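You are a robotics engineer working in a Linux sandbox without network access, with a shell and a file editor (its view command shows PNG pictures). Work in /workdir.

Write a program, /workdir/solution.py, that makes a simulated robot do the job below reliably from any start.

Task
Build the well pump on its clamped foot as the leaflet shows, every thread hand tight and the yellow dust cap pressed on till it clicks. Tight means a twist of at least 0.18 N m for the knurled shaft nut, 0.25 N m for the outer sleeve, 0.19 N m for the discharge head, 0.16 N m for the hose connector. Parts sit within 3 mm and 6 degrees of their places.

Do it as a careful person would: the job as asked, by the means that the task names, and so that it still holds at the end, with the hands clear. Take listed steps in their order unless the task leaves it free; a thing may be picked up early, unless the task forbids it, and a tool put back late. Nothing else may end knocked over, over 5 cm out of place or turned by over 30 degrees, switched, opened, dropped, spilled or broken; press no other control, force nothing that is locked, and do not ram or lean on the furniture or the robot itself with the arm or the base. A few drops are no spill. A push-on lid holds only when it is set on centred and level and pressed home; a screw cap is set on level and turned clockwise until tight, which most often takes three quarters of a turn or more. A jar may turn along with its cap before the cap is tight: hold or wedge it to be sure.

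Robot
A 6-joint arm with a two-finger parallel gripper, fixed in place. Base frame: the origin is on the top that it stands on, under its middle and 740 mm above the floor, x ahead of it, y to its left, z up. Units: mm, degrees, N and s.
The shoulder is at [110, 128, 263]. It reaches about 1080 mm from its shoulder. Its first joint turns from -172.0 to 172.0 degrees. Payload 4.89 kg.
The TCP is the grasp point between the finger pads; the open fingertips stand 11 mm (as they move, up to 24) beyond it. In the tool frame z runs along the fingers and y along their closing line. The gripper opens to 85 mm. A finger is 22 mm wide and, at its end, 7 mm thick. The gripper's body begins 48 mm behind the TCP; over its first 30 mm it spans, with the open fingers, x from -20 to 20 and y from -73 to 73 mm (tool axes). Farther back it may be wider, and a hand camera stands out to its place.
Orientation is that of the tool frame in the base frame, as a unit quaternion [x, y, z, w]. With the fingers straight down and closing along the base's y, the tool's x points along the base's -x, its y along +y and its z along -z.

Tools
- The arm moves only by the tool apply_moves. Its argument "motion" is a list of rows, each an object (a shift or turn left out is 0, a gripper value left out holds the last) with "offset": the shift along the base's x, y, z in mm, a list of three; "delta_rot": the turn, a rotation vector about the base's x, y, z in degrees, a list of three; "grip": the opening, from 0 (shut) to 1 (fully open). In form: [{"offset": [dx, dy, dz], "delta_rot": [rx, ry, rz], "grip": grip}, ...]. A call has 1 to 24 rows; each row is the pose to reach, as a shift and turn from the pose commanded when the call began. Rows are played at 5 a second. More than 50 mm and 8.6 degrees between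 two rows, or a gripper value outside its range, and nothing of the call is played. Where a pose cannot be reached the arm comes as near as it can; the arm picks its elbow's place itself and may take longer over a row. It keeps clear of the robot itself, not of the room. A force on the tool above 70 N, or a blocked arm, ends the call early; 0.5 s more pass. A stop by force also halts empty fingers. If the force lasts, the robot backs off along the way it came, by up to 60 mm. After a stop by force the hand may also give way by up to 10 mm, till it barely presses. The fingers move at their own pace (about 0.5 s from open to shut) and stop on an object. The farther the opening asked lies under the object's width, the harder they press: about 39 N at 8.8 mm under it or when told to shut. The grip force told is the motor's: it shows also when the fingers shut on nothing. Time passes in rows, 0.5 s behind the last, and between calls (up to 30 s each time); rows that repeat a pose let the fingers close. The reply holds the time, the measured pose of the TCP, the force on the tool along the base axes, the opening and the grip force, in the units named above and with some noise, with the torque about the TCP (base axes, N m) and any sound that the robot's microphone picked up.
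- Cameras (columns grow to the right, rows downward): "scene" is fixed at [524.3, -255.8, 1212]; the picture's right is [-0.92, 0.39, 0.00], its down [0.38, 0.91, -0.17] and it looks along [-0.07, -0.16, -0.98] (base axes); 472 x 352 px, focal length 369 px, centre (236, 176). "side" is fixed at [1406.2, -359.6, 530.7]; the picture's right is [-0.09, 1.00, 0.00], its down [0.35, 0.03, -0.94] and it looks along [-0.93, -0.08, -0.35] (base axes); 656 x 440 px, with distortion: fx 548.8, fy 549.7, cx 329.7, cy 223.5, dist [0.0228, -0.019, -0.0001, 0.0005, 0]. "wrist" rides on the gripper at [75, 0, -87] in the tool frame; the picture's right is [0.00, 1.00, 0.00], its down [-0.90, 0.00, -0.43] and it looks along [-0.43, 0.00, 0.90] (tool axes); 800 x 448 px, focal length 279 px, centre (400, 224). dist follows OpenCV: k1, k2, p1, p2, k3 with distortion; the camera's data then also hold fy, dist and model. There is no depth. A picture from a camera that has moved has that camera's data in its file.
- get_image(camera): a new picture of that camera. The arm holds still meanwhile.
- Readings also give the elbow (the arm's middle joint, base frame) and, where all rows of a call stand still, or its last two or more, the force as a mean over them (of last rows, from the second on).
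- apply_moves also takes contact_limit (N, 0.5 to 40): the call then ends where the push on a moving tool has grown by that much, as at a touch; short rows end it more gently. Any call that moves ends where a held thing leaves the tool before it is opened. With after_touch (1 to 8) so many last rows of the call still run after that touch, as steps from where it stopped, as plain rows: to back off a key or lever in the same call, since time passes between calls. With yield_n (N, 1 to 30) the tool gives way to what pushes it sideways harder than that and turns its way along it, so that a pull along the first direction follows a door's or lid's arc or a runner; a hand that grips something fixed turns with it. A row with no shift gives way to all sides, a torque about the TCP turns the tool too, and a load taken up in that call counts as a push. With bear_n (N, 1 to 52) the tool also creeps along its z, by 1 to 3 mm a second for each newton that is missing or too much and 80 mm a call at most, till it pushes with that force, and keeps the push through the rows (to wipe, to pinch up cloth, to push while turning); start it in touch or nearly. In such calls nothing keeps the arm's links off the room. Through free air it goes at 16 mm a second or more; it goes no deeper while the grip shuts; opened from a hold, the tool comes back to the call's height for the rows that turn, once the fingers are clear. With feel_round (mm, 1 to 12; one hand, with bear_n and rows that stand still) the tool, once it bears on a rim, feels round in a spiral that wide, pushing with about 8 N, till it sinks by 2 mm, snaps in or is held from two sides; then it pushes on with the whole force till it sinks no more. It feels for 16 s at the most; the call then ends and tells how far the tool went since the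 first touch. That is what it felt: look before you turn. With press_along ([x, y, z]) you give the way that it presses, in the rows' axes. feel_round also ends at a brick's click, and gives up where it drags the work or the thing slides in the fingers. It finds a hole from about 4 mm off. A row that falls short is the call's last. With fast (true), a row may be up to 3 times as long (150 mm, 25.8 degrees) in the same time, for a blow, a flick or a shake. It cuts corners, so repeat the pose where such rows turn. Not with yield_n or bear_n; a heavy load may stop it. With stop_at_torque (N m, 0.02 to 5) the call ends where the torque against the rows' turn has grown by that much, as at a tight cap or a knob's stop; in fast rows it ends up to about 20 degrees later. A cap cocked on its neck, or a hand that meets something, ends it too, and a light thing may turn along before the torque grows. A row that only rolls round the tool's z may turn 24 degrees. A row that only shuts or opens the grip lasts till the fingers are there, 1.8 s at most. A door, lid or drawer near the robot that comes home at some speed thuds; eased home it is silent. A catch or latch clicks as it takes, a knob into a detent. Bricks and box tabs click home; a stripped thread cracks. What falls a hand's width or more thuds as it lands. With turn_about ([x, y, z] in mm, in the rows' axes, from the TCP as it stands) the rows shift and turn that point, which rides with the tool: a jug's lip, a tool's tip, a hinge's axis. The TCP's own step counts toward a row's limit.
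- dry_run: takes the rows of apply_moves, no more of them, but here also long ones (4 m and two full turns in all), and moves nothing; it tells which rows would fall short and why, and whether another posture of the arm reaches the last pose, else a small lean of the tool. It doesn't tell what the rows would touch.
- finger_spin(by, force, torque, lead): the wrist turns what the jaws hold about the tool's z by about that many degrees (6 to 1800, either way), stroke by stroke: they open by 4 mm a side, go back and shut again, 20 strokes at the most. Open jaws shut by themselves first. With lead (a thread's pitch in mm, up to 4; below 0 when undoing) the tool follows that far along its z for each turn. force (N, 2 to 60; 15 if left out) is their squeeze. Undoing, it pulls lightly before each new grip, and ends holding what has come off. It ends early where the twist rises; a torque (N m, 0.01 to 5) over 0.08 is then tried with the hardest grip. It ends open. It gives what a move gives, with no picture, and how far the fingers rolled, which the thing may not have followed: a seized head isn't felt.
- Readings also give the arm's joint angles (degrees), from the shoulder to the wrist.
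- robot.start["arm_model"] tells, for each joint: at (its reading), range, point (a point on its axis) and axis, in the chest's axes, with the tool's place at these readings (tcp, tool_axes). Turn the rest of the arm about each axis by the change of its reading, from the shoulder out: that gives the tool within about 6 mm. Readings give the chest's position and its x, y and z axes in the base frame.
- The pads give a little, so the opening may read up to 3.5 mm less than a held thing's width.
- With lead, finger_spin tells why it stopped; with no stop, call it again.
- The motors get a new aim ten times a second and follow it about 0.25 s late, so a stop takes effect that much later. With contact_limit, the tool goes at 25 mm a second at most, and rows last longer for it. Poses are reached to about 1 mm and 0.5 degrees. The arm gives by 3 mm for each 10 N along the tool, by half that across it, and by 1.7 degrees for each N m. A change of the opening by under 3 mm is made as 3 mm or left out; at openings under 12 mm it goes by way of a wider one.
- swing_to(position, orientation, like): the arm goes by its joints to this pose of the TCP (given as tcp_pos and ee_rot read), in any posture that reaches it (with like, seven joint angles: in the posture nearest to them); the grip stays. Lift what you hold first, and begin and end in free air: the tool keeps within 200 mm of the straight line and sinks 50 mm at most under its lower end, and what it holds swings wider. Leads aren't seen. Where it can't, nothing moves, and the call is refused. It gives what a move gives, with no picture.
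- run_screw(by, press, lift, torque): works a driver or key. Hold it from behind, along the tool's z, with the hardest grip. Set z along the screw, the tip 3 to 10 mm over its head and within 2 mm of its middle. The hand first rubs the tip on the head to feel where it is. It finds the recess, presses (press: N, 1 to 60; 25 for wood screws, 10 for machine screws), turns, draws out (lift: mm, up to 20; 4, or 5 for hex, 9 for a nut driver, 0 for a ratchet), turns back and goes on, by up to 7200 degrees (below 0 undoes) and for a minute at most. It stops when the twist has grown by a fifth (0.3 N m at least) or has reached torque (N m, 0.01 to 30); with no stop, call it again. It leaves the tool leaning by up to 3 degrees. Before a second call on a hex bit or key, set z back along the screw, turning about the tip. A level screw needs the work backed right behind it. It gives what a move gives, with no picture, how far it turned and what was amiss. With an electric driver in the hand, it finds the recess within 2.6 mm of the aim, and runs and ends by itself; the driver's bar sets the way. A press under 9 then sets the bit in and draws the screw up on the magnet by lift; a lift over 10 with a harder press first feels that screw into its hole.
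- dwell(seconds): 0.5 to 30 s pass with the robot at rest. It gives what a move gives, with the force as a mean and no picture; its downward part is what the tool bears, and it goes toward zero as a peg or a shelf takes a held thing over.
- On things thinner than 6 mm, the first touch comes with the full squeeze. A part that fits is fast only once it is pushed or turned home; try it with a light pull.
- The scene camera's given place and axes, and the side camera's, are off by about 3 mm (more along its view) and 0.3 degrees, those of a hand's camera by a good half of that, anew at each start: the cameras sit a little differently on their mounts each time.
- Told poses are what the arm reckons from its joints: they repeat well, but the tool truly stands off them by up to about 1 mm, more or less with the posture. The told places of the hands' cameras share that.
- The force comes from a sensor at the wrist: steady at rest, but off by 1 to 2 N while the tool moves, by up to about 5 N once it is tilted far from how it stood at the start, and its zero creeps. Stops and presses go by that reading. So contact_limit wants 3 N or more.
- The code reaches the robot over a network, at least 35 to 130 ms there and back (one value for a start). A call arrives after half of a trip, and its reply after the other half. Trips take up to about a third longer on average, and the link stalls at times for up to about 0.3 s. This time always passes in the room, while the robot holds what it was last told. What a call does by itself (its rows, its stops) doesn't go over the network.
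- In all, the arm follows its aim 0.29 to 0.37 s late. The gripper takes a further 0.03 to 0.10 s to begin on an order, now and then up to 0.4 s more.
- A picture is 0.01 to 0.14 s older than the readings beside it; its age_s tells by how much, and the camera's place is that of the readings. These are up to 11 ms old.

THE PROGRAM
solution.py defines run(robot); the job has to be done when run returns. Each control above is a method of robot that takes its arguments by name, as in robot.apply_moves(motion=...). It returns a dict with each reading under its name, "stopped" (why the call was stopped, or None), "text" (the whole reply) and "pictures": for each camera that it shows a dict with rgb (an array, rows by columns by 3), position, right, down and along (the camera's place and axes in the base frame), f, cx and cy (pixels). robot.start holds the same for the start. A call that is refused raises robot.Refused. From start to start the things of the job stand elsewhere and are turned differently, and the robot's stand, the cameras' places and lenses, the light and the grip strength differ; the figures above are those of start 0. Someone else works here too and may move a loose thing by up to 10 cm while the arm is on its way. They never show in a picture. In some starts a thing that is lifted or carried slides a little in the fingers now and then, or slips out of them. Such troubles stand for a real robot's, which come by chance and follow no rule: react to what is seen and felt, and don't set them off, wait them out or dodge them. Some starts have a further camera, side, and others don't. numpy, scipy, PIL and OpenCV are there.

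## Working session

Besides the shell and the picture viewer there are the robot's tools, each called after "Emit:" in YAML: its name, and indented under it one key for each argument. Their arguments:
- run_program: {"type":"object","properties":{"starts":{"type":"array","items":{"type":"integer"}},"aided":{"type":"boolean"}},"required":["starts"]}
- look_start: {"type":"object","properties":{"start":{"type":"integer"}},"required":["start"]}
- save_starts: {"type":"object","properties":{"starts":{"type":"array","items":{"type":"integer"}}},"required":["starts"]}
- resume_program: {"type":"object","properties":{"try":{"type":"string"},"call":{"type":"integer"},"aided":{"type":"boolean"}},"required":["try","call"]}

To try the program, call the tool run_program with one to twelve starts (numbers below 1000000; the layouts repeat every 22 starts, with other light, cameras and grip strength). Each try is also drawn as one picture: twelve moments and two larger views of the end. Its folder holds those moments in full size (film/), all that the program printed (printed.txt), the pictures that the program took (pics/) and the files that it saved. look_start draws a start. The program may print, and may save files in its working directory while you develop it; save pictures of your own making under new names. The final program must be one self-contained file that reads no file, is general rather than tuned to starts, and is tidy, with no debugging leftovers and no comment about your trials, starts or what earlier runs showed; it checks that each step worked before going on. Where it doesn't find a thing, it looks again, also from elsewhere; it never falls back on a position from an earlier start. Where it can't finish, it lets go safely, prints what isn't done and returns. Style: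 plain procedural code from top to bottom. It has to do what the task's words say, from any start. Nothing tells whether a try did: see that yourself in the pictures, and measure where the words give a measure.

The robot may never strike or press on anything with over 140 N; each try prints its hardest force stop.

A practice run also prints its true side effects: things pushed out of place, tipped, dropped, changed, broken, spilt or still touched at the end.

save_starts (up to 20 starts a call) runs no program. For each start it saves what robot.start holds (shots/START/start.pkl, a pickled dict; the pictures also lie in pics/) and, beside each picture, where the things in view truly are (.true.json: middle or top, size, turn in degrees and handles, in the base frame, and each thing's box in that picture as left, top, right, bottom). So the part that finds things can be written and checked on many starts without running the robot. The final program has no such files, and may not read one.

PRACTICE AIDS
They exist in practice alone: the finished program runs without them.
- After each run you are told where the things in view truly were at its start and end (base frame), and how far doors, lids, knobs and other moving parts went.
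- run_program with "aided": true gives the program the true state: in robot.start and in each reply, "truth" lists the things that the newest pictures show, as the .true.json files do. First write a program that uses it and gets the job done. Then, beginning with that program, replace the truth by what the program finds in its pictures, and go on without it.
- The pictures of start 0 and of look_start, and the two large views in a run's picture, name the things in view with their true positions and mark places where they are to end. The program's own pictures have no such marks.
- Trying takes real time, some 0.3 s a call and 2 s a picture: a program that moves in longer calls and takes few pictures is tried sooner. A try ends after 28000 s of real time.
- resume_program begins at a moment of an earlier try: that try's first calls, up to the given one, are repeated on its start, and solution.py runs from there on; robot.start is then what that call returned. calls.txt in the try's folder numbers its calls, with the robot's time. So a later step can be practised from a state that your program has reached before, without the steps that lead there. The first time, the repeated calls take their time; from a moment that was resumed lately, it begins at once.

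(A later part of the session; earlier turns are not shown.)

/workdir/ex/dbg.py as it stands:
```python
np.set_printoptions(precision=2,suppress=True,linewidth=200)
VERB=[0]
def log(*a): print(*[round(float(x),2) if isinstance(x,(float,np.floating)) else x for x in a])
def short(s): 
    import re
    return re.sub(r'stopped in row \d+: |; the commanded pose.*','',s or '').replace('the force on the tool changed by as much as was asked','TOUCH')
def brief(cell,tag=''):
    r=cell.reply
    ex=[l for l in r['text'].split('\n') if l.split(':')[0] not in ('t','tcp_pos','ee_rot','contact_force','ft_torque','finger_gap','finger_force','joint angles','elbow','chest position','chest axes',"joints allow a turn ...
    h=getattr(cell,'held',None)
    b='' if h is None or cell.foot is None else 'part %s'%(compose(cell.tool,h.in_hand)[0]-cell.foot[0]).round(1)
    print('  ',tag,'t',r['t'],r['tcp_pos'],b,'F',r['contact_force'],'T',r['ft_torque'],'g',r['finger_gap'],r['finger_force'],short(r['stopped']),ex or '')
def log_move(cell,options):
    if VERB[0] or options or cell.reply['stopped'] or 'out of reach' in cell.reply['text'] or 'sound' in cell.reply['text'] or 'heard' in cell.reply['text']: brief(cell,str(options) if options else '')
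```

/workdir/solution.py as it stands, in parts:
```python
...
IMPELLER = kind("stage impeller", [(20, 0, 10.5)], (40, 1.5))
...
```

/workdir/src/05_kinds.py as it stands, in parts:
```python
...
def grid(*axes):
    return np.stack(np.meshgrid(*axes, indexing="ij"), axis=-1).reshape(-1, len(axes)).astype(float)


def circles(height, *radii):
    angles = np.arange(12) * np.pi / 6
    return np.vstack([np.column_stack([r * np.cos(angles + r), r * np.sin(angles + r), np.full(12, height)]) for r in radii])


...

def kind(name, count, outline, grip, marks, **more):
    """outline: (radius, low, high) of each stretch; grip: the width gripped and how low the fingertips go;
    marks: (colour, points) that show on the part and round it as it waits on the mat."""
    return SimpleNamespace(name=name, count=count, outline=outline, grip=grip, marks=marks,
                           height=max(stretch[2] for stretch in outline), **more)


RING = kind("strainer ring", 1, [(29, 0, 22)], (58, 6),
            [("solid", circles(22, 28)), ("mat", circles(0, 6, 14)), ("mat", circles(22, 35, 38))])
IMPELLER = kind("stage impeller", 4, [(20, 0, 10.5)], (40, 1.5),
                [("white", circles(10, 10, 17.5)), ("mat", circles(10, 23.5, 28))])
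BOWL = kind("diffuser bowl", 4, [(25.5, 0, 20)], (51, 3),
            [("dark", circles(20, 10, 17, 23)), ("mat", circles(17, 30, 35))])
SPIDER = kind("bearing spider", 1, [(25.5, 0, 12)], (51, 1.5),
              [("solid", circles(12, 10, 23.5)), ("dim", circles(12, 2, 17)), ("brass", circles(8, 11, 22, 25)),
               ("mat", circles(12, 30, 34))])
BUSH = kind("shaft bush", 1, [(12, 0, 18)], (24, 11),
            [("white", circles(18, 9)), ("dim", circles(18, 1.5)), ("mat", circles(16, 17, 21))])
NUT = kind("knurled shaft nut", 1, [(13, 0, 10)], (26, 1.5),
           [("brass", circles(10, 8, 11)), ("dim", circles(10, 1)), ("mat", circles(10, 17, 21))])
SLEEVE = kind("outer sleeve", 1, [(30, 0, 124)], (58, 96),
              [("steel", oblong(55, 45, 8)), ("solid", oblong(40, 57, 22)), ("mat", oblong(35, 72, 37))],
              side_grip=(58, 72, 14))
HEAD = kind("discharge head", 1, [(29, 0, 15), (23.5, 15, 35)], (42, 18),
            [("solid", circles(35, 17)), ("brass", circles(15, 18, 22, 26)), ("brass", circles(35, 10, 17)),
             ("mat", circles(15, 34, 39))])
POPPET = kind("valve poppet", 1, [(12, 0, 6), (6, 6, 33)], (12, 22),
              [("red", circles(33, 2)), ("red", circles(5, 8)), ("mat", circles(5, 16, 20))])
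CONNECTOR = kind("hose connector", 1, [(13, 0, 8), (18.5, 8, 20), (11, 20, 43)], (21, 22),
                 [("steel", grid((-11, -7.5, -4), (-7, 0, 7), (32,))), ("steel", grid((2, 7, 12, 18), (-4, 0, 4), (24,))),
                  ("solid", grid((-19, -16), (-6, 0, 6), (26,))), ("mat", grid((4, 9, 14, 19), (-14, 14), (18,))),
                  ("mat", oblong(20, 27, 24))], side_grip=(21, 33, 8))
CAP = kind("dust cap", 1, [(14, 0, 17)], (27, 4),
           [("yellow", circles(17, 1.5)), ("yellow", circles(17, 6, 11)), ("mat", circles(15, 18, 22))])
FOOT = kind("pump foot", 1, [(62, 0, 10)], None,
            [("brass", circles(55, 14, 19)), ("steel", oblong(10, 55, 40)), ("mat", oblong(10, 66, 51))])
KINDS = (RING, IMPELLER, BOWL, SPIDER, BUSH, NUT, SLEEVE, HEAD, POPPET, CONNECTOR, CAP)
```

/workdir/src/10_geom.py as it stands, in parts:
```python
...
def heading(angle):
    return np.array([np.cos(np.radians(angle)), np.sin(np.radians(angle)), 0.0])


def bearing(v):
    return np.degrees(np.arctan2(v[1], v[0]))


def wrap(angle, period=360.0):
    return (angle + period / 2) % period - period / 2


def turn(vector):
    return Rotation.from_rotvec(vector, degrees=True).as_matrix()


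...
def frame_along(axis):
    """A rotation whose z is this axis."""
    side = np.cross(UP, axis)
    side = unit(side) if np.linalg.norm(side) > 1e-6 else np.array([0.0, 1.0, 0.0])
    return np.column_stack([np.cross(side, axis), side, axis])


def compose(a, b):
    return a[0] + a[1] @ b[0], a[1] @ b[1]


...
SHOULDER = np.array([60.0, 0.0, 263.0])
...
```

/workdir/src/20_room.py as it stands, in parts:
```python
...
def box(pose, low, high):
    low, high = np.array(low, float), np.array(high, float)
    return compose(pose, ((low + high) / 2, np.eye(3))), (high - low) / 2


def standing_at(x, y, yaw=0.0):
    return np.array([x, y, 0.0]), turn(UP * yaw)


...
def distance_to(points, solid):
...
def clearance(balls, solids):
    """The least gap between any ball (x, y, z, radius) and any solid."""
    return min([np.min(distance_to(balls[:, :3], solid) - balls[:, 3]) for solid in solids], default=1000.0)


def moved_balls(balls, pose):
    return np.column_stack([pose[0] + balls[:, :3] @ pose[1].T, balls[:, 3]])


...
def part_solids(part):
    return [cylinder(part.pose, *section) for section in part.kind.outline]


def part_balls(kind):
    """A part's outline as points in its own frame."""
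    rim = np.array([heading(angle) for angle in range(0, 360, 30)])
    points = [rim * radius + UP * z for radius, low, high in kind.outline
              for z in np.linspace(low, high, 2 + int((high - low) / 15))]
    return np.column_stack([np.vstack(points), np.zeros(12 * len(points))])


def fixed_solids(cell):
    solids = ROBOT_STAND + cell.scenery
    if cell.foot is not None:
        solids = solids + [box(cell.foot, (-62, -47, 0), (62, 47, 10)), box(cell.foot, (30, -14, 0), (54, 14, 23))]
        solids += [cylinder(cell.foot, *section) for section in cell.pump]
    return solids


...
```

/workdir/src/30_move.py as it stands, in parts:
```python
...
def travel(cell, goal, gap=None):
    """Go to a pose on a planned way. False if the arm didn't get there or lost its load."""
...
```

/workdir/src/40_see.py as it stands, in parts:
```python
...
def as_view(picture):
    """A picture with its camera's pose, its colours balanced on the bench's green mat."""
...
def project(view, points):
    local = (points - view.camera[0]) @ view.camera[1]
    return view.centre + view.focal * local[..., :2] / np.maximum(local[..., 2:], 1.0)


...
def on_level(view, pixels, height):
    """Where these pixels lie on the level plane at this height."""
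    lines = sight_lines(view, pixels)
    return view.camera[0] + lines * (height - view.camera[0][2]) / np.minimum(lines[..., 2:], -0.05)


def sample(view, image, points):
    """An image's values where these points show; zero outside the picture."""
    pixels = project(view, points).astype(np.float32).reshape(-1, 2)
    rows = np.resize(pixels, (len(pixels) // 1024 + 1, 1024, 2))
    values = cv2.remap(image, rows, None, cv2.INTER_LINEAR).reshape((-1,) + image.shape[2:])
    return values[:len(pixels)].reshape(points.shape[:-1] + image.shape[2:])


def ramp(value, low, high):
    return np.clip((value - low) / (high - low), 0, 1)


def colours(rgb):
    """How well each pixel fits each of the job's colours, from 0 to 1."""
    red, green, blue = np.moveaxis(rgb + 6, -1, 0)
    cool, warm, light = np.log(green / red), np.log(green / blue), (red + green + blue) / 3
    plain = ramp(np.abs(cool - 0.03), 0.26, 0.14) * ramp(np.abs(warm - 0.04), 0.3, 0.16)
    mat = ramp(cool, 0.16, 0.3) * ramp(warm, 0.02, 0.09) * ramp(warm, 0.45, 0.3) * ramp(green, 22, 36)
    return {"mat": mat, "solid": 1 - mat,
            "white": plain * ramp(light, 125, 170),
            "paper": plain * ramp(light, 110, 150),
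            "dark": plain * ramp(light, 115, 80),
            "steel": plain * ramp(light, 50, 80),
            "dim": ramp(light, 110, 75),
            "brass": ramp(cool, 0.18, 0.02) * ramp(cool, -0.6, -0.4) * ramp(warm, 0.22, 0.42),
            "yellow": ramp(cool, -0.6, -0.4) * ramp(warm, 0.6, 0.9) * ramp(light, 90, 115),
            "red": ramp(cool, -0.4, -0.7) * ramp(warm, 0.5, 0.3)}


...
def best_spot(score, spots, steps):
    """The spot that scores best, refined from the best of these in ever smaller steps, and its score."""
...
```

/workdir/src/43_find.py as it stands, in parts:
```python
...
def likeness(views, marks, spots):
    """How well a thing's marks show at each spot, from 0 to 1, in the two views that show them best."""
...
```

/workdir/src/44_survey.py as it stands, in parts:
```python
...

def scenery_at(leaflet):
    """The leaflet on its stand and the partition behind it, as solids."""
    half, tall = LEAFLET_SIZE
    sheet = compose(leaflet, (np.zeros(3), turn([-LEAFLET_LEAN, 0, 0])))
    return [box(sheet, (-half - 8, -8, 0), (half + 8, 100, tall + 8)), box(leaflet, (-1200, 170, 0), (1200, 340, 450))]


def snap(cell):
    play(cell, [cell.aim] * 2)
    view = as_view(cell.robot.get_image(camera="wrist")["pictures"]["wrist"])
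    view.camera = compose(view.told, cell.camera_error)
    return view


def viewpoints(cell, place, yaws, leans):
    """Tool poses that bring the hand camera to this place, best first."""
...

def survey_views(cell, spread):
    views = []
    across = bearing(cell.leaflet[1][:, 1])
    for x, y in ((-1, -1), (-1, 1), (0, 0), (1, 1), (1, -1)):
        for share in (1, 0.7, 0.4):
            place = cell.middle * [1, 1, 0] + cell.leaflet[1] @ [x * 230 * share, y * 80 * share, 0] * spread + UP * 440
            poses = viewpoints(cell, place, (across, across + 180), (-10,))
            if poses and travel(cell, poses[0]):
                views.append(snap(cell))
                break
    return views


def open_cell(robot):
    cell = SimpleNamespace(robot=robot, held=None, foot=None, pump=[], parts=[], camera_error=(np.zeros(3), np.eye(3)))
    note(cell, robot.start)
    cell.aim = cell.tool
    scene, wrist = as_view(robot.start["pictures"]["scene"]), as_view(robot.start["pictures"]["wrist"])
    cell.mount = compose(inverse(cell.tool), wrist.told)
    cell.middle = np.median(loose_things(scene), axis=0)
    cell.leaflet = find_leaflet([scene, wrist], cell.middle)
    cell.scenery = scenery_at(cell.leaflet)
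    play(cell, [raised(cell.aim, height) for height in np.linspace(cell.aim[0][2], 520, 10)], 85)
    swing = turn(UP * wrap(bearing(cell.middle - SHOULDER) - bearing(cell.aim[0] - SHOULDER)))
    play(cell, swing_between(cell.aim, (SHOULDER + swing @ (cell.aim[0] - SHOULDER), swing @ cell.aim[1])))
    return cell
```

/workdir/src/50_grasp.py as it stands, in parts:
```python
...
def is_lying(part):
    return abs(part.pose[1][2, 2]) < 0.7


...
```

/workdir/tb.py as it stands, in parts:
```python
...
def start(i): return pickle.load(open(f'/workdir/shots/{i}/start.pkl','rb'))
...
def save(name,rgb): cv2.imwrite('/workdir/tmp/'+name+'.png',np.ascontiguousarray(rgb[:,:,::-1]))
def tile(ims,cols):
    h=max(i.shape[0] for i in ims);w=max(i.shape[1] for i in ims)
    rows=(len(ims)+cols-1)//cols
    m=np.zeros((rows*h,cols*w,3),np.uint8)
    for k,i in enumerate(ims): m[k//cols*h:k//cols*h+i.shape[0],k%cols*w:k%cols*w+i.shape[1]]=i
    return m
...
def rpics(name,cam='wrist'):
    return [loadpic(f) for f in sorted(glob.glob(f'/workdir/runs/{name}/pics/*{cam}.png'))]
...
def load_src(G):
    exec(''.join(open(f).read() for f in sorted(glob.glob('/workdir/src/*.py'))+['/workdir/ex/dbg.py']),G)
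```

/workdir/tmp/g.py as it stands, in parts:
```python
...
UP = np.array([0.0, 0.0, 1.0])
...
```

```bash
cd /workdir && python3 - <<'E'
s=open('src/40_see.py').read()
s=s.replace('''    return {"mat": mat, "solid": 1 - mat,
            "white": plain * ramp(light, 125, 170),
''','''    white = plain * ramp(light, 125, 170)
    brass = ramp(cool, 0.18, 0.02) * ramp(cool, -0.6, -0.4) * ramp(warm, 0.22, 0.42)
    return {"mat": mat, "solid": 1 - mat, "white": white, "brass": brass,
            "gleam": np.maximum(white, brass * ramp(light, 60, 85)),
''').replace('''            "brass": ramp(cool, 0.18, 0.02) * ramp(cool, -0.6, -0.4) * ramp(warm, 0.22, 0.42),
''','')
s+='''

def rim_points(view, pose, rim, reach):
    """Points, in a part's frame, of the sharpest edges near one of its rims (height, radius, +1 if brighter outside)."""
    height, radius, sign = rim
    spokes = np.array([heading(angle) for angle in range(0, 360, 5)])
    steps = np.arange(-reach - 0.3, reach + 0.31, 0.1)
    points = spokes[:, None] * (radius + steps)[:, None] + UP * height
    shades = sample(view, view.rgb, pose[0] + points @ pose[1].T).mean(axis=2)
    slopes = sign * ndimage.gaussian_filter1d(shades, 3, axis=1, order=1, mode="nearest")
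    sharpest = slopes.argmax(axis=1)
    clear = (slopes.max(axis=1) > 0.5) & (sharpest > 2) & (sharpest < len(steps) - 3)
    return points[np.arange(len(spokes)), sharpest][clear]


def fit_rim(view, pose, rim, reaches=(3.0, 1.5, 0.9)):
    """A part's pose slid across its axis to fit a rim, the rim's radius, and the share of the rim that showed."""
    circle = np.array([0.0, 0.0, rim[1]])
    for reach in reaches:
        points = rim_points(view, pose, rim, reach)[:, :2]
        if len(points) < 10:
            return pose, rim[1], 0.0
        slack = 0.1 if reach == reaches[-1] else 3.0

        def misses(circle):
            return np.append(np.linalg.norm(points - circle[:2], axis=1) - circle[2], slack * (circle[2] - rim[1]))

        circle = least_squares(misses, [0.0, 0.0, rim[1]], loss="soft_l1", f_scale=0.1).x
        circle = least_squares(misses, circle, loss="cauchy", f_scale=0.15).x
        pose = compose(pose, (circle * [1, 1, 0], np.eye(3)))
    return pose, circle[2], np.sum(np.abs(misses(circle)[:-1]) < 0.3) / 72


def corner_bearing(view, centre, radius):
    """Which way a corner of a hexagon points, if it is darker than its surroundings, and how plainly."""
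    angles = np.arange(0, 360, 3)
    spokes = np.array([heading(angle) for angle in angles])
    shades = sum(sample(view, view.rgb, centre + spokes * radius * scale).mean(axis=1) for scale in (0.94, 1, 1.06))
    wave = -np.mean(shades * np.exp(6j * np.radians(angles))) / 3
    return np.degrees(np.angle(wave)) / 6, abs(wave)
'''
open('src/40_see.py','w').write(s)
s=open('src/05_kinds.py').read()
s=s.replace('''[("solid", circles(12, 10, 23.5)), ("dim", circles(12, 2, 17)), ("brass", circles(8, 11, 22, 25)),
               ("mat", circles(12, 30, 34))])''','''[("gleam", circles(12, 10.5, 23.5)), ("dim", circles(12, 3, 17)), ("mat", circles(12, 30, 34))],
              rim=(12, 25.1, -1))''')
s=s.replace('''[("solid", circles(35, 17)), ("brass", circles(15, 18, 22, 26)), ("brass", circles(35, 10, 17)),
             ("mat", circles(15, 34, 39))])''','''[("gleam", circles(35, 17)), ("brass", circles(15, 18, 22, 26)), ("mat", circles(15, 35, 40))],
            rim=(35, 13.7, 1))''')
s=s.replace('circles(22, 35, 38))])','circles(22, 35, 38))],\n            rim=(22, 28.4, -1))')
s=s.replace('circles(10, 23.5, 28))])','circles(10, 23.5, 28))], rim=(10, 19.75, -1))')
s=s.replace('circles(17, 30, 35))])','circles(17, 30, 35))], rim=(20, 6.5, 1))')
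s=s.replace('circles(16, 17, 21))])','circles(16, 17, 21))], rim=(18, 6.05, 1))')
s=s.replace('circles(10, 17, 21))])','circles(10, 17, 21))], rim=(10, 4.8, 1))')
s=s.replace('side_grip=(58, 72, 14)','rim=(124, 28.65, -1), side_grip=(58, 72, 14)')
s=s.replace('circles(5, 16, 20))])','circles(5, 16, 20))], rim=(33, 4.7, -1))')
s=s.replace('side_grip=(21, 33, 8)','rim=(43, 7.6, 1), side_grip=(21, 33, 8)')
s=s.replace('circles(15, 18, 22))])','circles(15, 18, 22))], rim=(17, 13.3, -1))')
open('src/05_kinds.py','w').write(s)
s=open('src/20_room.py').read()
s=s.replace("box(cell.foot, (30, -14, 0), (54, 14, 23))","box(cell.foot, (-54, -14, 0), (54, 14, 23))")
open('src/20_room.py','w').write(s)
E
cat >> src/43_find.py <<'E'


def part_at(kind, spot):
    """A part as it waits on the mat; the long ones lie, with their upper end toward the spot's yaw."""
    if kind not in (SLEEVE, CONNECTOR):
        return SimpleNamespace(kind=kind, pose=standing_at(*spot))
    axis = heading(spot[2])
    middle = np.array([spot[0], spot[1], 29.5 if kind is SLEEVE else 16])
    return SimpleNamespace(kind=kind, pose=(middle - axis * kind.height / 2, frame_along(axis)))


def middle_of(part):
    return part.pose[0] + part.pose[1][:, 2] * part.kind.height / 2


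def bench_places(cell, step):
    """Places on the bench in front of the leaflet."""
    along = (cell.middle - cell.leaflet[0]) @ cell.leaflet[1][:, 0]
    places = grid(np.arange(along - 750, along + 750, step), np.arange(-580, 60, step), (0,))
    return cell.leaflet[0] + places @ cell.leaflet[1].T


def find_parts(cell, views):
    """The parts still to be fitted that these views show; each thing goes to the kind that it is most like."""
    places = bench_places(cell, 5)
    for solid in fixed_solids(cell):
        places = places[distance_to(places + UP * 5, solid) > 4]
    wanted = [step.kind for step in cell.steps]
    found = [(score, part_at(kind, spot)) for kind in KINDS if kind in wanted
             for score, spot in sightings(views, kind, places[:, :2], 2 * wanted.count(kind) + 3)]
    parts = []
    for score, part in sorted(found, key=lambda entry: -entry[0] * entry[1].kind.trust):
        body = moved_balls(part_balls(part.kind), part.pose)
        taken = [solid for other in parts for solid in part_solids(other)]
        inside = clearance(np.append(middle_of(part), 0)[None], taken) < 6 or clearance(body, taken) < -8
        if score > 0.62 and part.kind in wanted and not inside:
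            wanted.remove(part.kind)
            parts.append(part)
            part.score = score  #DBG
    return parts
E
python3 - <<'E'
s=open('/workdir/src/05_kinds.py').read()
s=s.replace("def kind(name, count, outline, grip, marks, **more):","class Kind(SimpleNamespace):\n    __eq__, __hash__ = object.__eq__, object.__hash__\n\n\ndef kind(name, count, outline, grip, marks, trust=1.0, **more):")
s=s.replace("return SimpleNamespace(name=name, count=count, outline=outline, grip=grip, marks=marks,","return SimpleNamespace(name=name, count=count, outline=outline, grip=grip, marks=marks, trust=trust,")
s=s.replace("class Kind(SimpleNamespace):\n    __eq__, __hash__ = object.__eq__, object.__hash__\n\n\n","")
s=s.replace("rim=(43, 7.6, 1),","trust=0.85, rim=(43, 7.6, 1),")
open('/workdir/src/05_kinds.py','w').write(s)
s=open('/workdir/src/44_survey.py').read()
a=s.index('def survey_views'); b=s.index('def open_cell')
s=s[:a]+'''def look_from(cell, place, yaws, leans):
    """A picture with the hand camera at this place; None if the arm can't get it there."""
    for pose in viewpoints(cell, place, yaws, leans)[:3]:
        if travel(cell, pose):
            return snap(cell)
    return None


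def survey_views(cell, columns, rows):
    """Pictures from above the bench, at these distances beside the parts' middle and before the leaflet."""
    origin, axes = cell.leaflet
    along, across = (cell.middle - origin) @ axes[:, 0], bearing(axes[:, 1])
    if (cell.aim[0] - cell.middle) @ axes[:, 0] > 0:
        columns = columns[::-1]
    views = []
    for k, column in enumerate(columns):
        for row in rows[::(-1) ** k]:
            for share in (1, 0.75, 0.5):
                place = origin + axes @ [along + column * share, -row, 450]
                view = look_from(cell, place, (across, across + 180), (-10, -25))
                if view is not None:
                    views.append(view)
                    break
    return views


def calibrate(cell):
    """Look at the foot's dark seal from all sides, to fix both the shaft's place and how the hand camera sits."""
    seal, sightings = (55, 10, 1), []
    yaws = np.arange(0, 360, 60) + bearing(cell.foot[0] - SHOULDER) + 30
    for k, yaw in enumerate(yaws):
        view = look_from(cell, cell.foot[0] + heading(yaw + 90) * 40 * (-1) ** k + UP * (55 + LOOK_DISTANCE), (yaw,), (-25,))
        if view is not None:
            pose, radius, share = fit_rim(view, cell.foot, seal, (4.5, 3.0, 1.5, 0.9))
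            log('seal', yaw, pose[0], radius, share)  #DBG
            if share > 0.4:
                sightings.append((view, project(view, pose[0] + UP * 55)))
    if len(sightings) < 3:
        return False

    def misses(guess):
        gaps = []
        for view, pixel in sightings:
            view.camera = compose(view.told, (guess[2:5], turn(guess[5:])))
            gaps += list((on_level(view, pixel, 55)[:2] - guess[:2]) / 0.3)
        return np.concatenate([gaps, guess[2:5] / 1.7, guess[5:] / 0.17])

    best = least_squares(misses, np.concatenate([cell.foot[0][:2], np.zeros(6)])).x
    log('calib', best, 'res', misses(best)[:-6] * .3)  #DBG
    cell.camera_error = best[2:5], turn(best[5:])
    cell.foot = standing_at(best[0], best[1], bearing(cell.foot[1][:, 0]))
    return np.abs(misses(best)).max() < 6


'''+s[b:]
s=s.replace("def scenery_at","LOOK_DISTANCE = 235\n\n\ndef scenery_at")
open('/workdir/src/44_survey.py','w').write(s)
E
sed -i 's/kind in wanted$/kind.name in wanted/; s/wanted = \[step.kind for/wanted = [step.kind.name for/; s/wanted.count(kind)/wanted.count(kind.name)/; s/part.kind in wanted/part.kind.name in wanted/; s/wanted.remove(part.kind)/wanted.remove(part.kind.name)/; s/if kind not in (SLEEVE, CONNECTOR):/if not hasattr(kind, "side_grip"):/' src/43_find.py
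cat >> ex/dbg.py <<'E'
def versus(cell,T):
    out=[]
    for p in cell.parts:
        C=[np.array(t['centre'][:2]) for t in T if t['name']==p.kind.name]
        d=min([np.linalg.norm(c-middle_of(p)[:2]) for c in C],default=-1)
        out.append('%s %.2f/%.0f'%(p.kind.name.split()[-1][:3],p.score,d))
    log(len(out),*out)
E
./mk <<'E'
def run(robot):
    cell=open_cell(robot)
    cell.steps=[SimpleNamespace(kind=k) for k in KINDS for _ in range(k.count)]
    V=survey_views(cell,(-330,0,330),(140,350))
    sc,sp=max(sightings(V,FOOT,bench_places(cell,5)[:,:2],3),key=lambda e:e[0]); log('foot',sc,sp,len(V))
    cell.foot=standing_at(*sp); cell.pump=[(36,0,22),(26,0,55),(6,0,152)]
    calibrate(cell)
    for v in V: v.camera=compose(v.told,cell.camera_error)
    cell.parts=find_parts(cell,V); versus(cell,robot.start['truth'])
    v=look_from(cell,cell.foot[0]+UP*290,range(0,360,30),(-25,))
    log('hex',corner_bearing(v,cell.foot[0]+UP*137,5.4),wrap(sp[2],60))
    done=set()
    for p in cell.parts:
        if p.kind.name in done: continue
        done.add(p.kind.name); top=59 if p.kind is SLEEVE else 30 if p.kind is CONNECTOR else p.kind.height
        v=look_from(cell,middle_of(p)*[1,1,0]+UP*(top+LOOK_DISTANCE),range(0,360,30),(-25,))
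        if v is None: log('no view',p.kind.name); continue
        np.save('look_'+p.kind.name.split()[-1],np.array([(v.rgb,v.camera,p.pose)],dtype=object)) if 0 else None
        import pickle; pickle.dump((v.camera,p.pose),open('look_'+p.kind.name.split()[-1]+'.pkl','wb'))
E
python3 -c "import solution"
```

```text
(no output)
```

Emit:
run_program:
  starts: [15,16,17,18]
  aided: true

```text
start 15: the program ran to its end; ended at 113 s after 73 calls; force stops 0; side effects: none; picture: runs/025_start15/film.png
truly, at the start (base frame, mm): strainer ring middle [502.0, -166.0, 11.0], turned 84.0 degrees; stage impeller middle [650.0, -609.0, 5.0], turned -48.0 degrees; diffuser bowl middle [637.0, -168.0, 10.0], turned 178.0 degrees; stage impeller middle [809.0, -598.0, 5.0], turned 134.0 degrees; diffuser bowl middle [637.0, -321.0, 10.0], turned 36.0 degrees; stage impeller middle [598.0, -435.0, 5.0], turned 49.0 degrees; diffuser bowl middle [573.0, -504.0, 10.0], turned -131.0 degrees; stage impeller middle [492.0, -376.0, 5.0], turned -83.0 degrees; diffuser bowl middle [681.0, -408.0, 10.0], turned -25.0 degrees; bearing spider middle [753.0, -245.0, 6.0], turned 13.0 degrees; shaft bush middle [451.0, -321.0, 9.0], turned 92.0 degrees; valve poppet middle [441.0, -84.0, 17.0], turned -70.0 degrees; knurled shaft nut middle [343.0, -320.0, 5.0], turned -148.0 degrees; outer sleeve middle [258.0, -188.0, 30.0], turned 164.0 degrees; discharge head middle [551.0, -80.0, 18.0], turned -109.0 degrees; hose connector middle [395.0, -280.0, 16.0], turned 17.0 degrees
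truly, at the end (base frame, mm): strainer ring middle [502.0, -166.0, 11.0], turned 84.0 degrees; stage impeller middle [650.0, -609.0, 5.0], turned -48.0 degrees; diffuser bowl middle [637.0, -168.0, 10.0], turned 178.0 degrees; stage impeller middle [809.0, -598.0, 5.0], turned 134.0 degrees; diffuser bowl middle [637.0, -321.0, 10.0], turned 36.0 degrees; stage impeller middle [598.0, -435.0, 5.0], turned 49.0 degrees; diffuser bowl middle [573.0, -504.0, 10.0], turned -131.0 degrees; stage impeller middle [492.0, -376.0, 5.0], turned -83.0 degrees; diffuser bowl middle [681.0, -408.0, 10.0], turned -25.0 degrees; bearing spider middle [753.0, -245.0, 6.0], turned 13.0 degrees; shaft bush middle [451.0, -321.0, 9.0], turned 92.0 degrees; valve poppet middle [441.0, -84.0, 17.0], turned -70.0 degrees; knurled shaft nut middle [343.0, -320.0, 5.0], turned -148.0 degrees; outer sleeve middle [258.0, -188.0, 30.0], turned 164.0 degrees; discharge head middle [551.0, -80.0, 18.0], turned -109.0 degrees; hose connector middle [395.0, -280.0, 16.0], turned 17.0 degrees
leaflet [ 528.17 -562.87  136.11] 1.73
foot 0.86 [ 435.65 -221.07  135.  ] 6
seal -0.48 [ 432.71 -220.      0.  ] 9.68 0.78
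seal 59.52 [ 432.25 -219.05    0.  ] 9.7 0.74
seal 179.52 [ 431.81 -219.57    0.  ] 9.71 0.78
seal 239.52 [ 431.66 -219.38    0.  ] 9.69 0.72
seal 299.52 [ 432.26 -219.6     0.  ] 9.72 0.74
calib [ 432.21 -219.43    0.18   -0.31    1.47    0.01    0.      0.01] res [ 0.17 -0.14 -0.06  0.05 -0.07 -0.1   0.07  0.12 -0.1   0.07]
17 hea 1.00/1 bow 0.97/2 bow 0.97/6 bow 0.97/3 bow 0.96/2 bus 0.96/3 pop 0.96/1 nut 0.96/4 sle 0.95/6 rin 0.94/2 spi 0.94/1 imp 0.94/1 imp 0.93/1 imp 0.93/1 imp 0.89/1 cap 0.88/-1 con 0.95/4
hex (np.float64(-15.216037866823251), np.float64(6.080213720546935)) 15.0

start 16: the program ran to its end; ended at 111 s after 72 calls; force stops 0; side effects: none; picture: runs/025_start16/film.png
truly, at the start (base frame, mm): strainer ring middle [389.0, -257.0, 11.0], turned -157.0 degrees; stage impeller middle [236.0, -566.0, 5.0], turned -47.0 degrees; diffuser bowl middle [424.0, -554.0, 10.0], turned 159.0 degrees; stage impeller middle [450.0, -430.0, 5.0], turned 100.0 degrees; diffuser bowl middle [192.0, -383.0, 10.0], turned -113.0 degrees; stage impeller middle [367.0, -673.0, 5.0], turned -113.0 degrees; diffuser bowl middle [194.0, -677.0, 10.0], turned 41.0 degrees; stage impeller middle [420.0, -831.0, 5.0], turned 129.0 degrees; diffuser bowl middle [272.0, -766.0, 10.0], turned -100.0 degrees; bearing spider middle [492.0, -715.0, 6.0], turned -10.0 degrees; shaft bush middle [310.0, -491.0, 9.0], turned -61.0 degrees; valve poppet middle [153.0, -239.0, 16.0], turned 0.0 degrees; knurled shaft nut middle [372.0, -147.0, 5.0], turned -6.0 degrees; outer sleeve middle [326.0, -406.0, 29.0], turned 3.0 degrees; discharge head middle [383.0, -48.0, 17.0], turned -7.0 degrees; hose connector middle [502.0, -334.0, 16.0], turned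 -38.0 degrees
truly, at the end (base frame, mm): strainer ring middle [389.0, -257.0, 11.0], turned -157.0 degrees; stage impeller middle [236.0, -566.0, 5.0], turned -47.0 degrees; diffuser bowl middle [424.0, -554.0, 10.0], turned 159.0 degrees; stage impeller middle [450.0, -430.0, 5.0], turned 100.0 degrees; diffuser bowl middle [192.0, -383.0, 10.0], turned -113.0 degrees; stage impeller middle [367.0, -673.0, 5.0], turned -113.0 degrees; diffuser bowl middle [194.0, -677.0, 10.0], turned 41.0 degrees; stage impeller middle [420.0, -831.0, 5.0], turned 129.0 degrees; diffuser bowl middle [272.0, -766.0, 10.0], turned -100.0 degrees; bearing spider middle [492.0, -715.0, 6.0], turned -10.0 degrees; shaft bush middle [310.0, -491.0, 9.0], turned -61.0 degrees; valve poppet middle [153.0, -239.0, 16.0], turned 0.0 degrees; knurled shaft nut middle [372.0, -147.0, 5.0], turned -6.0 degrees; outer sleeve middle [326.0, -406.0, 29.0], turned 3.0 degrees; discharge head middle [383.0, -48.0, 17.0], turned -7.0 degrees; hose connector middle [502.0, -334.0, 16.0], turned -38.0 degrees
leaflet [  75.7  -583.89   87.  ] 1.37
foot 0.91 [ 300.13 -308.03   89.48] 6
seal -22.06 [ 299.58 -310.29    0.  ] 9.93 0.78
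seal 37.94 [ 300.07 -309.92    0.  ] 9.87 0.78
seal 217.94 [ 299.79 -308.81    0.  ] 9.99 0.71
seal 277.94 [ 300.31 -309.4     0.  ] 9.9 0.76
calib [ 300.22 -309.62    0.38    0.2     2.     -0.01    0.02   -0.  ] res [-0.1  -0.03  0.01 -0.04 -0.13  0.06  0.21  0.01]
17 bus 1.00/1 hea 1.00/0 nut 1.00/1 rin 0.98/1 bow 0.98/2 bow 0.98/3 bow 0.97/6 imp 0.96/1 bow 0.96/3 imp 0.96/1 imp 0.96/2 imp 0.95/2 pop 0.95/1 sle 0.94/3 cap 0.93/-1 spi 0.90/1 con 1.00/0
hex (np.float64(0.20464398280266283), np.float64(8.814246900076899)) 29.48

start 17: the program ran to its end; ended at 123 s after 77 calls; force stops 0; side effects: none; picture: runs/025_start17/film.png
truly, at the start (base frame, mm): strainer ring middle [617.0, -153.0, 11.0], turned 143.0 degrees; stage impeller middle [384.0, 72.0, 5.0], turned 8.0 degrees; diffuser bowl middle [604.0, -10.0, 10.0], turned -20.0 degrees; stage impeller middle [899.0, -226.0, 5.0], turned 11.0 degrees; diffuser bowl middle [462.0, 78.0, 10.0], turned 102.0 degrees; stage impeller middle [934.0, -34.0, 5.0], turned 82.0 degrees; diffuser bowl middle [818.0, -224.0, 10.0], turned -175.0 degrees; stage impeller middle [755.0, -103.0, 5.0], turned 3.0 degrees; diffuser bowl middle [704.0, 44.0, 10.0], turned 81.0 degrees; bearing spider middle [847.0, -51.0, 6.0], turned -78.0 degrees; shaft bush middle [1022.0, -29.0, 9.0], turned 3.0 degrees; valve poppet middle [532.0, -31.0, 17.0], turned -128.0 degrees; knurled shaft nut middle [418.0, -185.0, 5.0], turned 100.0 degrees; outer sleeve middle [416.0, -84.0, 30.0], turned 85.0 degrees; discharge head middle [269.0, -23.0, 18.0], turned 9.0 degrees; hose connector middle [300.0, -165.0, 16.0], turned -38.0 degrees
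truly, at the end (base frame, mm): strainer ring middle [617.0, -153.0, 11.0], turned 143.0 degrees; stage impeller middle [384.0, 72.0, 5.0], turned 8.0 degrees; diffuser bowl middle [604.0, -10.0, 10.0], turned -20.0 degrees; stage impeller middle [899.0, -226.0, 5.0], turned 11.0 degrees; diffuser bowl middle [462.0, 78.0, 10.0], turned 102.0 degrees; stage impeller middle [934.0, -34.0, 5.0], turned 82.0 degrees; diffuser bowl middle [818.0, -224.0, 10.0], turned -175.0 degrees; stage impeller middle [755.0, -103.0, 5.0], turned 3.0 degrees; diffuser bowl middle [704.0, 44.0, 10.0], turned 81.0 degrees; bearing spider middle [847.0, -51.0, 6.0], turned -78.0 degrees; shaft bush middle [1022.0, -29.0, 9.0], turned 3.0 degrees; valve poppet middle [532.0, -31.0, 17.0], turned -128.0 degrees; knurled shaft nut middle [418.0, -185.0, 5.0], turned 100.0 degrees; outer sleeve middle [416.0, -84.0, 30.0], turned 85.0 degrees; discharge head middle [269.0, -23.0, 18.0], turned 9.0 degrees; hose connector middle [300.0, -165.0, 16.0], turned -38.0 degrees
leaflet [ 718.59 -315.77  185.64] 1.68
foot 0.92 [ 516.01 -100.28   -0.48] 6
seal 17.6 [511.24 -98.71   0.  ] 9.69 0.76
seal 77.6 [510.62 -98.77   0.  ] 9.69 0.74
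seal 137.6 [512.62 -95.9    0.  ] 9.79 0.29
seal 197.6 [ 510.4  -100.96    0.  ] 9.74 0.74
seal 257.6 [ 511.57 -100.52    0.  ] 9.7 0.75
seal 317.6 [511.72 -99.88   0.  ] 9.69 0.76
calib [510.88 -99.81  -0.64  -0.6   -0.56   0.03  -0.02  -0.06] res [-0.04  0.08  0.22  0.15  0.03 -0.31 -0.    0.11 -0.2  -0.04]
17 hea 1.00/0 nut 1.00/0 rin 0.99/1 bow 0.97/5 bow 0.97/4 bow 0.96/6 pop 0.95/2 bow 0.95/1 spi 0.94/1 imp 0.93/2 bus 0.92/1 imp 0.91/2 sle 0.91/2 imp 0.89/1 cap 0.87/-1 con 1.00/1 imp 0.83/2
hex (np.float64(-29.459487751926687), np.float64(7.244627100352547)) -0.48

start 18: the program ran to its end; ended at 118 s after 76 calls; force stops 0; side effects: none; picture: runs/025_start18/film.png
truly, at the start (base frame, mm): strainer ring middle [392.0, -541.0, 11.0], turned 104.0 degrees; stage impeller middle [238.0, -586.0, 5.0], turned 103.0 degrees; diffuser bowl middle [447.0, -425.0, 10.0], turned -72.0 degrees; stage impeller middle [557.0, -493.0, 5.0], turned 11.0 degrees; diffuser bowl middle [498.0, -813.0, 10.0], turned 71.0 degrees; stage impeller middle [376.0, -338.0, 5.0], turned 120.0 degrees; diffuser bowl middle [472.0, -621.0, 10.0], turned 129.0 degrees; stage impeller middle [624.0, -691.0, 5.0], turned -46.0 degrees; diffuser bowl middle [597.0, -566.0, 10.0], turned 80.0 degrees; bearing spider middle [222.0, -478.0, 6.0], turned -6.0 degrees; shaft bush middle [507.0, -694.0, 9.0], turned 34.0 degrees; valve poppet middle [365.0, -404.0, 17.0], turned -29.0 degrees; knurled shaft nut middle [89.0, -292.0, 5.0], turned -120.0 degrees; outer sleeve middle [202.0, -370.0, 30.0], turned -133.0 degrees; discharge head middle [217.0, -229.0, 18.0], turned 15.0 degrees; hose connector middle [524.0, -374.0, 16.0], turned -64.0 degrees
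truly, at the end (base frame, mm): strainer ring middle [392.0, -541.0, 11.0], turned 104.0 degrees; stage impeller middle [238.0, -586.0, 5.0], turned 103.0 degrees; diffuser bowl middle [447.0, -425.0, 10.0], turned -72.0 degrees; stage impeller middle [557.0, -493.0, 5.0], turned 11.0 degrees; diffuser bowl middle [498.0, -813.0, 10.0], turned 71.0 degrees; stage impeller middle [376.0, -338.0, 5.0], turned 120.0 degrees; diffuser bowl middle [472.0, -621.0, 10.0], turned 129.0 degrees; stage impeller middle [624.0, -691.0, 5.0], turned -46.0 degrees; diffuser bowl middle [597.0, -566.0, 10.0], turned 80.0 degrees; bearing spider middle [222.0, -478.0, 6.0], turned -6.0 degrees; shaft bush middle [507.0, -694.0, 9.0], turned 34.0 degrees; valve poppet middle [365.0, -404.0, 17.0], turned -29.0 degrees; knurled shaft nut middle [89.0, -292.0, 5.0], turned -120.0 degrees; outer sleeve middle [202.0, -370.0, 30.0], turned -133.0 degrees; discharge head middle [217.0, -229.0, 18.0], turned 15.0 degrees; hose connector middle [524.0, -374.0, 16.0], turned -64.0 degrees
leaflet [ 337.62 -770.68  140.61] 1.39
foot 0.94 [ 288.66 -428.98  135.48] 6
seal -31.94 [ 289.21 -432.42    0.  ] 9.98 0.76
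seal 28.06 [ 291.3  -431.81    0.  ] 10.05 0.76
seal 88.06 [ 292.21 -430.2     0.  ] 10.04 0.76
seal 148.06 [ 290.5  -429.17    0.  ] 10.03 0.79
seal 208.06 [ 289.08 -429.08    0.  ] 9.98 0.72
seal 268.06 [ 288.55 -430.71    0.  ] 10.06 0.76
calib [ 290.13 -430.55    1.48   -0.3     1.07    0.01    0.06   -0.02] res [-0.14 -0.05  0.13 -0.02  0.12  0.1  -0.19 -0.1   0.11 -0.07 -0.03  0.15]
17 bus 1.00/2 imp 1.00/2 hea 1.00/2 bow 0.99/4 rin 0.99/2 bow 0.99/2 bow 0.99/1 imp 0.98/1 bow 0.97/4 nut 0.97/2 imp 0.97/2 pop 0.96/1 sle 0.95/2 imp 0.95/3 cap 0.94/-1 spi 0.92/0 con 1.00/1
hex (np.float64(-14.224592692129617), np.float64(11.962189906466792)) 15.48
```

```bash
cd /workdir && cat > tmp/l.py <<'E'
import sys,pickle,glob; sys.path.insert(0,'/workdir')
import tb; tb.load_src(globals())
ims=[]
def looks(run):
    P=tb.rpics(run)
    for k in KINDS:
        try: cam,pose=pickle.load(open(f'/workdir/runs/{run}/look_{k.name.split()[-1]}.pkl','rb'))
        except Exception as e: print(run,k.name,'none'); continue
        v=as_view(min(P,key=lambda p:np.linalg.norm(p['position']-cam[0]))); v.camera=cam
        yield v,SimpleNamespace(kind=k,pose=pose)
def crop(v,c,z,half,n=200,R=np.eye(3)):
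    g=np.linspace(-half,half,n); pts=grid(-g,g,(0,))[:,[1,0,2]].reshape(n,n,3)
    return np.clip(sample(v,v.rgb,pts@R.T+[c[0],c[1],z])*1.15,0,255).astype(np.uint8).copy()
if __name__=='__main__':
  for run in sys.argv[1:]:
    for v,p in looks(run):
        k=p.kind; m=middle_of(p); yaw=bearing(p.pose[1][:,2]) if is_lying(p) else 0
        sp,sc=best_spot(lambda s:likeness([v],k.marks,s),np.array([[m[0],m[1],yaw]]),(4,4,6*is_lying(p)))
        if is_lying(p):
            print(k.name[-6:],round(sc,2),(sp-[m[0],m[1],yaw]).round(1),end='; '); ims.append(crop(v,sp,50 if k is SLEEVE else 24,k.height*.62,R=turn(UP*sp[2]))); continue
        pose,r,sh=fit_rim(v,standing_at(*sp),k.rim)
        print(k.name[-6:],round(sc,2),np.linalg.norm(pose[0][:2]-sp[:2]).round(1),round(r-k.rim[1],2),round(sh,2),end='; ')
        h=k.outline[0][0]*1.25; im=crop(v,pose[0],k.rim[0],h)
        for a in range(0,360,15): cv2.circle(im,(int(round(99.5+heading(a)[0]*r/h*99.5)),int(round(99.5+heading(a)[1]*r/h*99.5))),1,(255,0,255),-1)
        if k is IMPELLER: print('hex',np.round(corner_bearing(v,pose[0]+UP*10,5.6),1),end='; ')
        ims.append(im)
    print()
  tb.save('a',tb.tile(ims,8))
E
python3 tmp/l.py 025_start15 025_start16 025_start17 025_start18
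```

```text
r ring 0.98 0.9 0.32 0.89; peller 1.0 1.4 0.31 1.0; hex [-20.2   8.3]; r bowl 1.0 0.4 -0.57 1.0; spider 0.97 1.0 0.26 0.85; t bush 1.0 2.1 -0.65 1.0; ft nut 1.0 1.7 -0.67 1.0; sleeve 1.0 [ 1.8  0.  12. ]; e head 1.0 2.4 -0.59 0.89; poppet 1.0 1.6 0.56 0.83; nector 0.95 [-4.2 -0.5 -1.1]; st cap 1.0 1.5 0.06 0.93; 
r ring 1.0 0.6 0.12 0.94; peller 1.0 1.6 0.23 1.0; hex [-20.4  10.9]; r bowl 1.0 0.2 -0.32 0.97; spider 0.99 0.3 0.08 0.93; t bush 1.0 2.1 -0.5 1.0; ft nut 1.0 1.7 -0.5 0.86; sleeve 0.95 [-2.7  0.  11.6]; e head 1.0 1.6 -0.35 0.71; poppet 1.0 2.0 0.57 0.68; nector 1.0 [-1.7 -1.3 -7.5]; st cap 1.0 1.3 0.12 0.83; 
r ring 1.0 0.5 0.18 0.88; peller 1.0 1.4 0.34 0.99; hex [10.   7.9]; r bowl 1.0 0.8 -0.55 1.0; spider 0.97 1.2 0.24 0.82; t bush 1.0 1.6 -0.6 1.0; ft nut 1.0 1.2 -0.64 0.96; sleeve 0.92 [ 0.2 -3.7  1.9]; e head 1.0 2.9 -0.57 0.82; poppet 1.0 1.4 0.6 0.74; nector 1.0 [-0.5 -0.5  0.4]; st cap 1.0 1.1 0.01 0.9; 
r ring 1.0 0.3 0.24 0.92; peller 1.0 1.5 0.11 0.9; hex [13.3 18.7]; r bowl 1.0 0.7 -0.28 0.96; spider 0.97 0.5 0.08 0.81; t bush 1.0 2.3 -0.31 0.81; ft nut 1.0 1.0 -0.45 0.82; sleeve 0.97 [0.8 0.8 0.7]; e head 1.0 1.9 -0.36 0.67; poppet 1.0 2.4 0.54 0.69; nector 1.0 [-2.   1.  -0.7]; st cap 1.0 1.7 -0.38 0.62; 
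```

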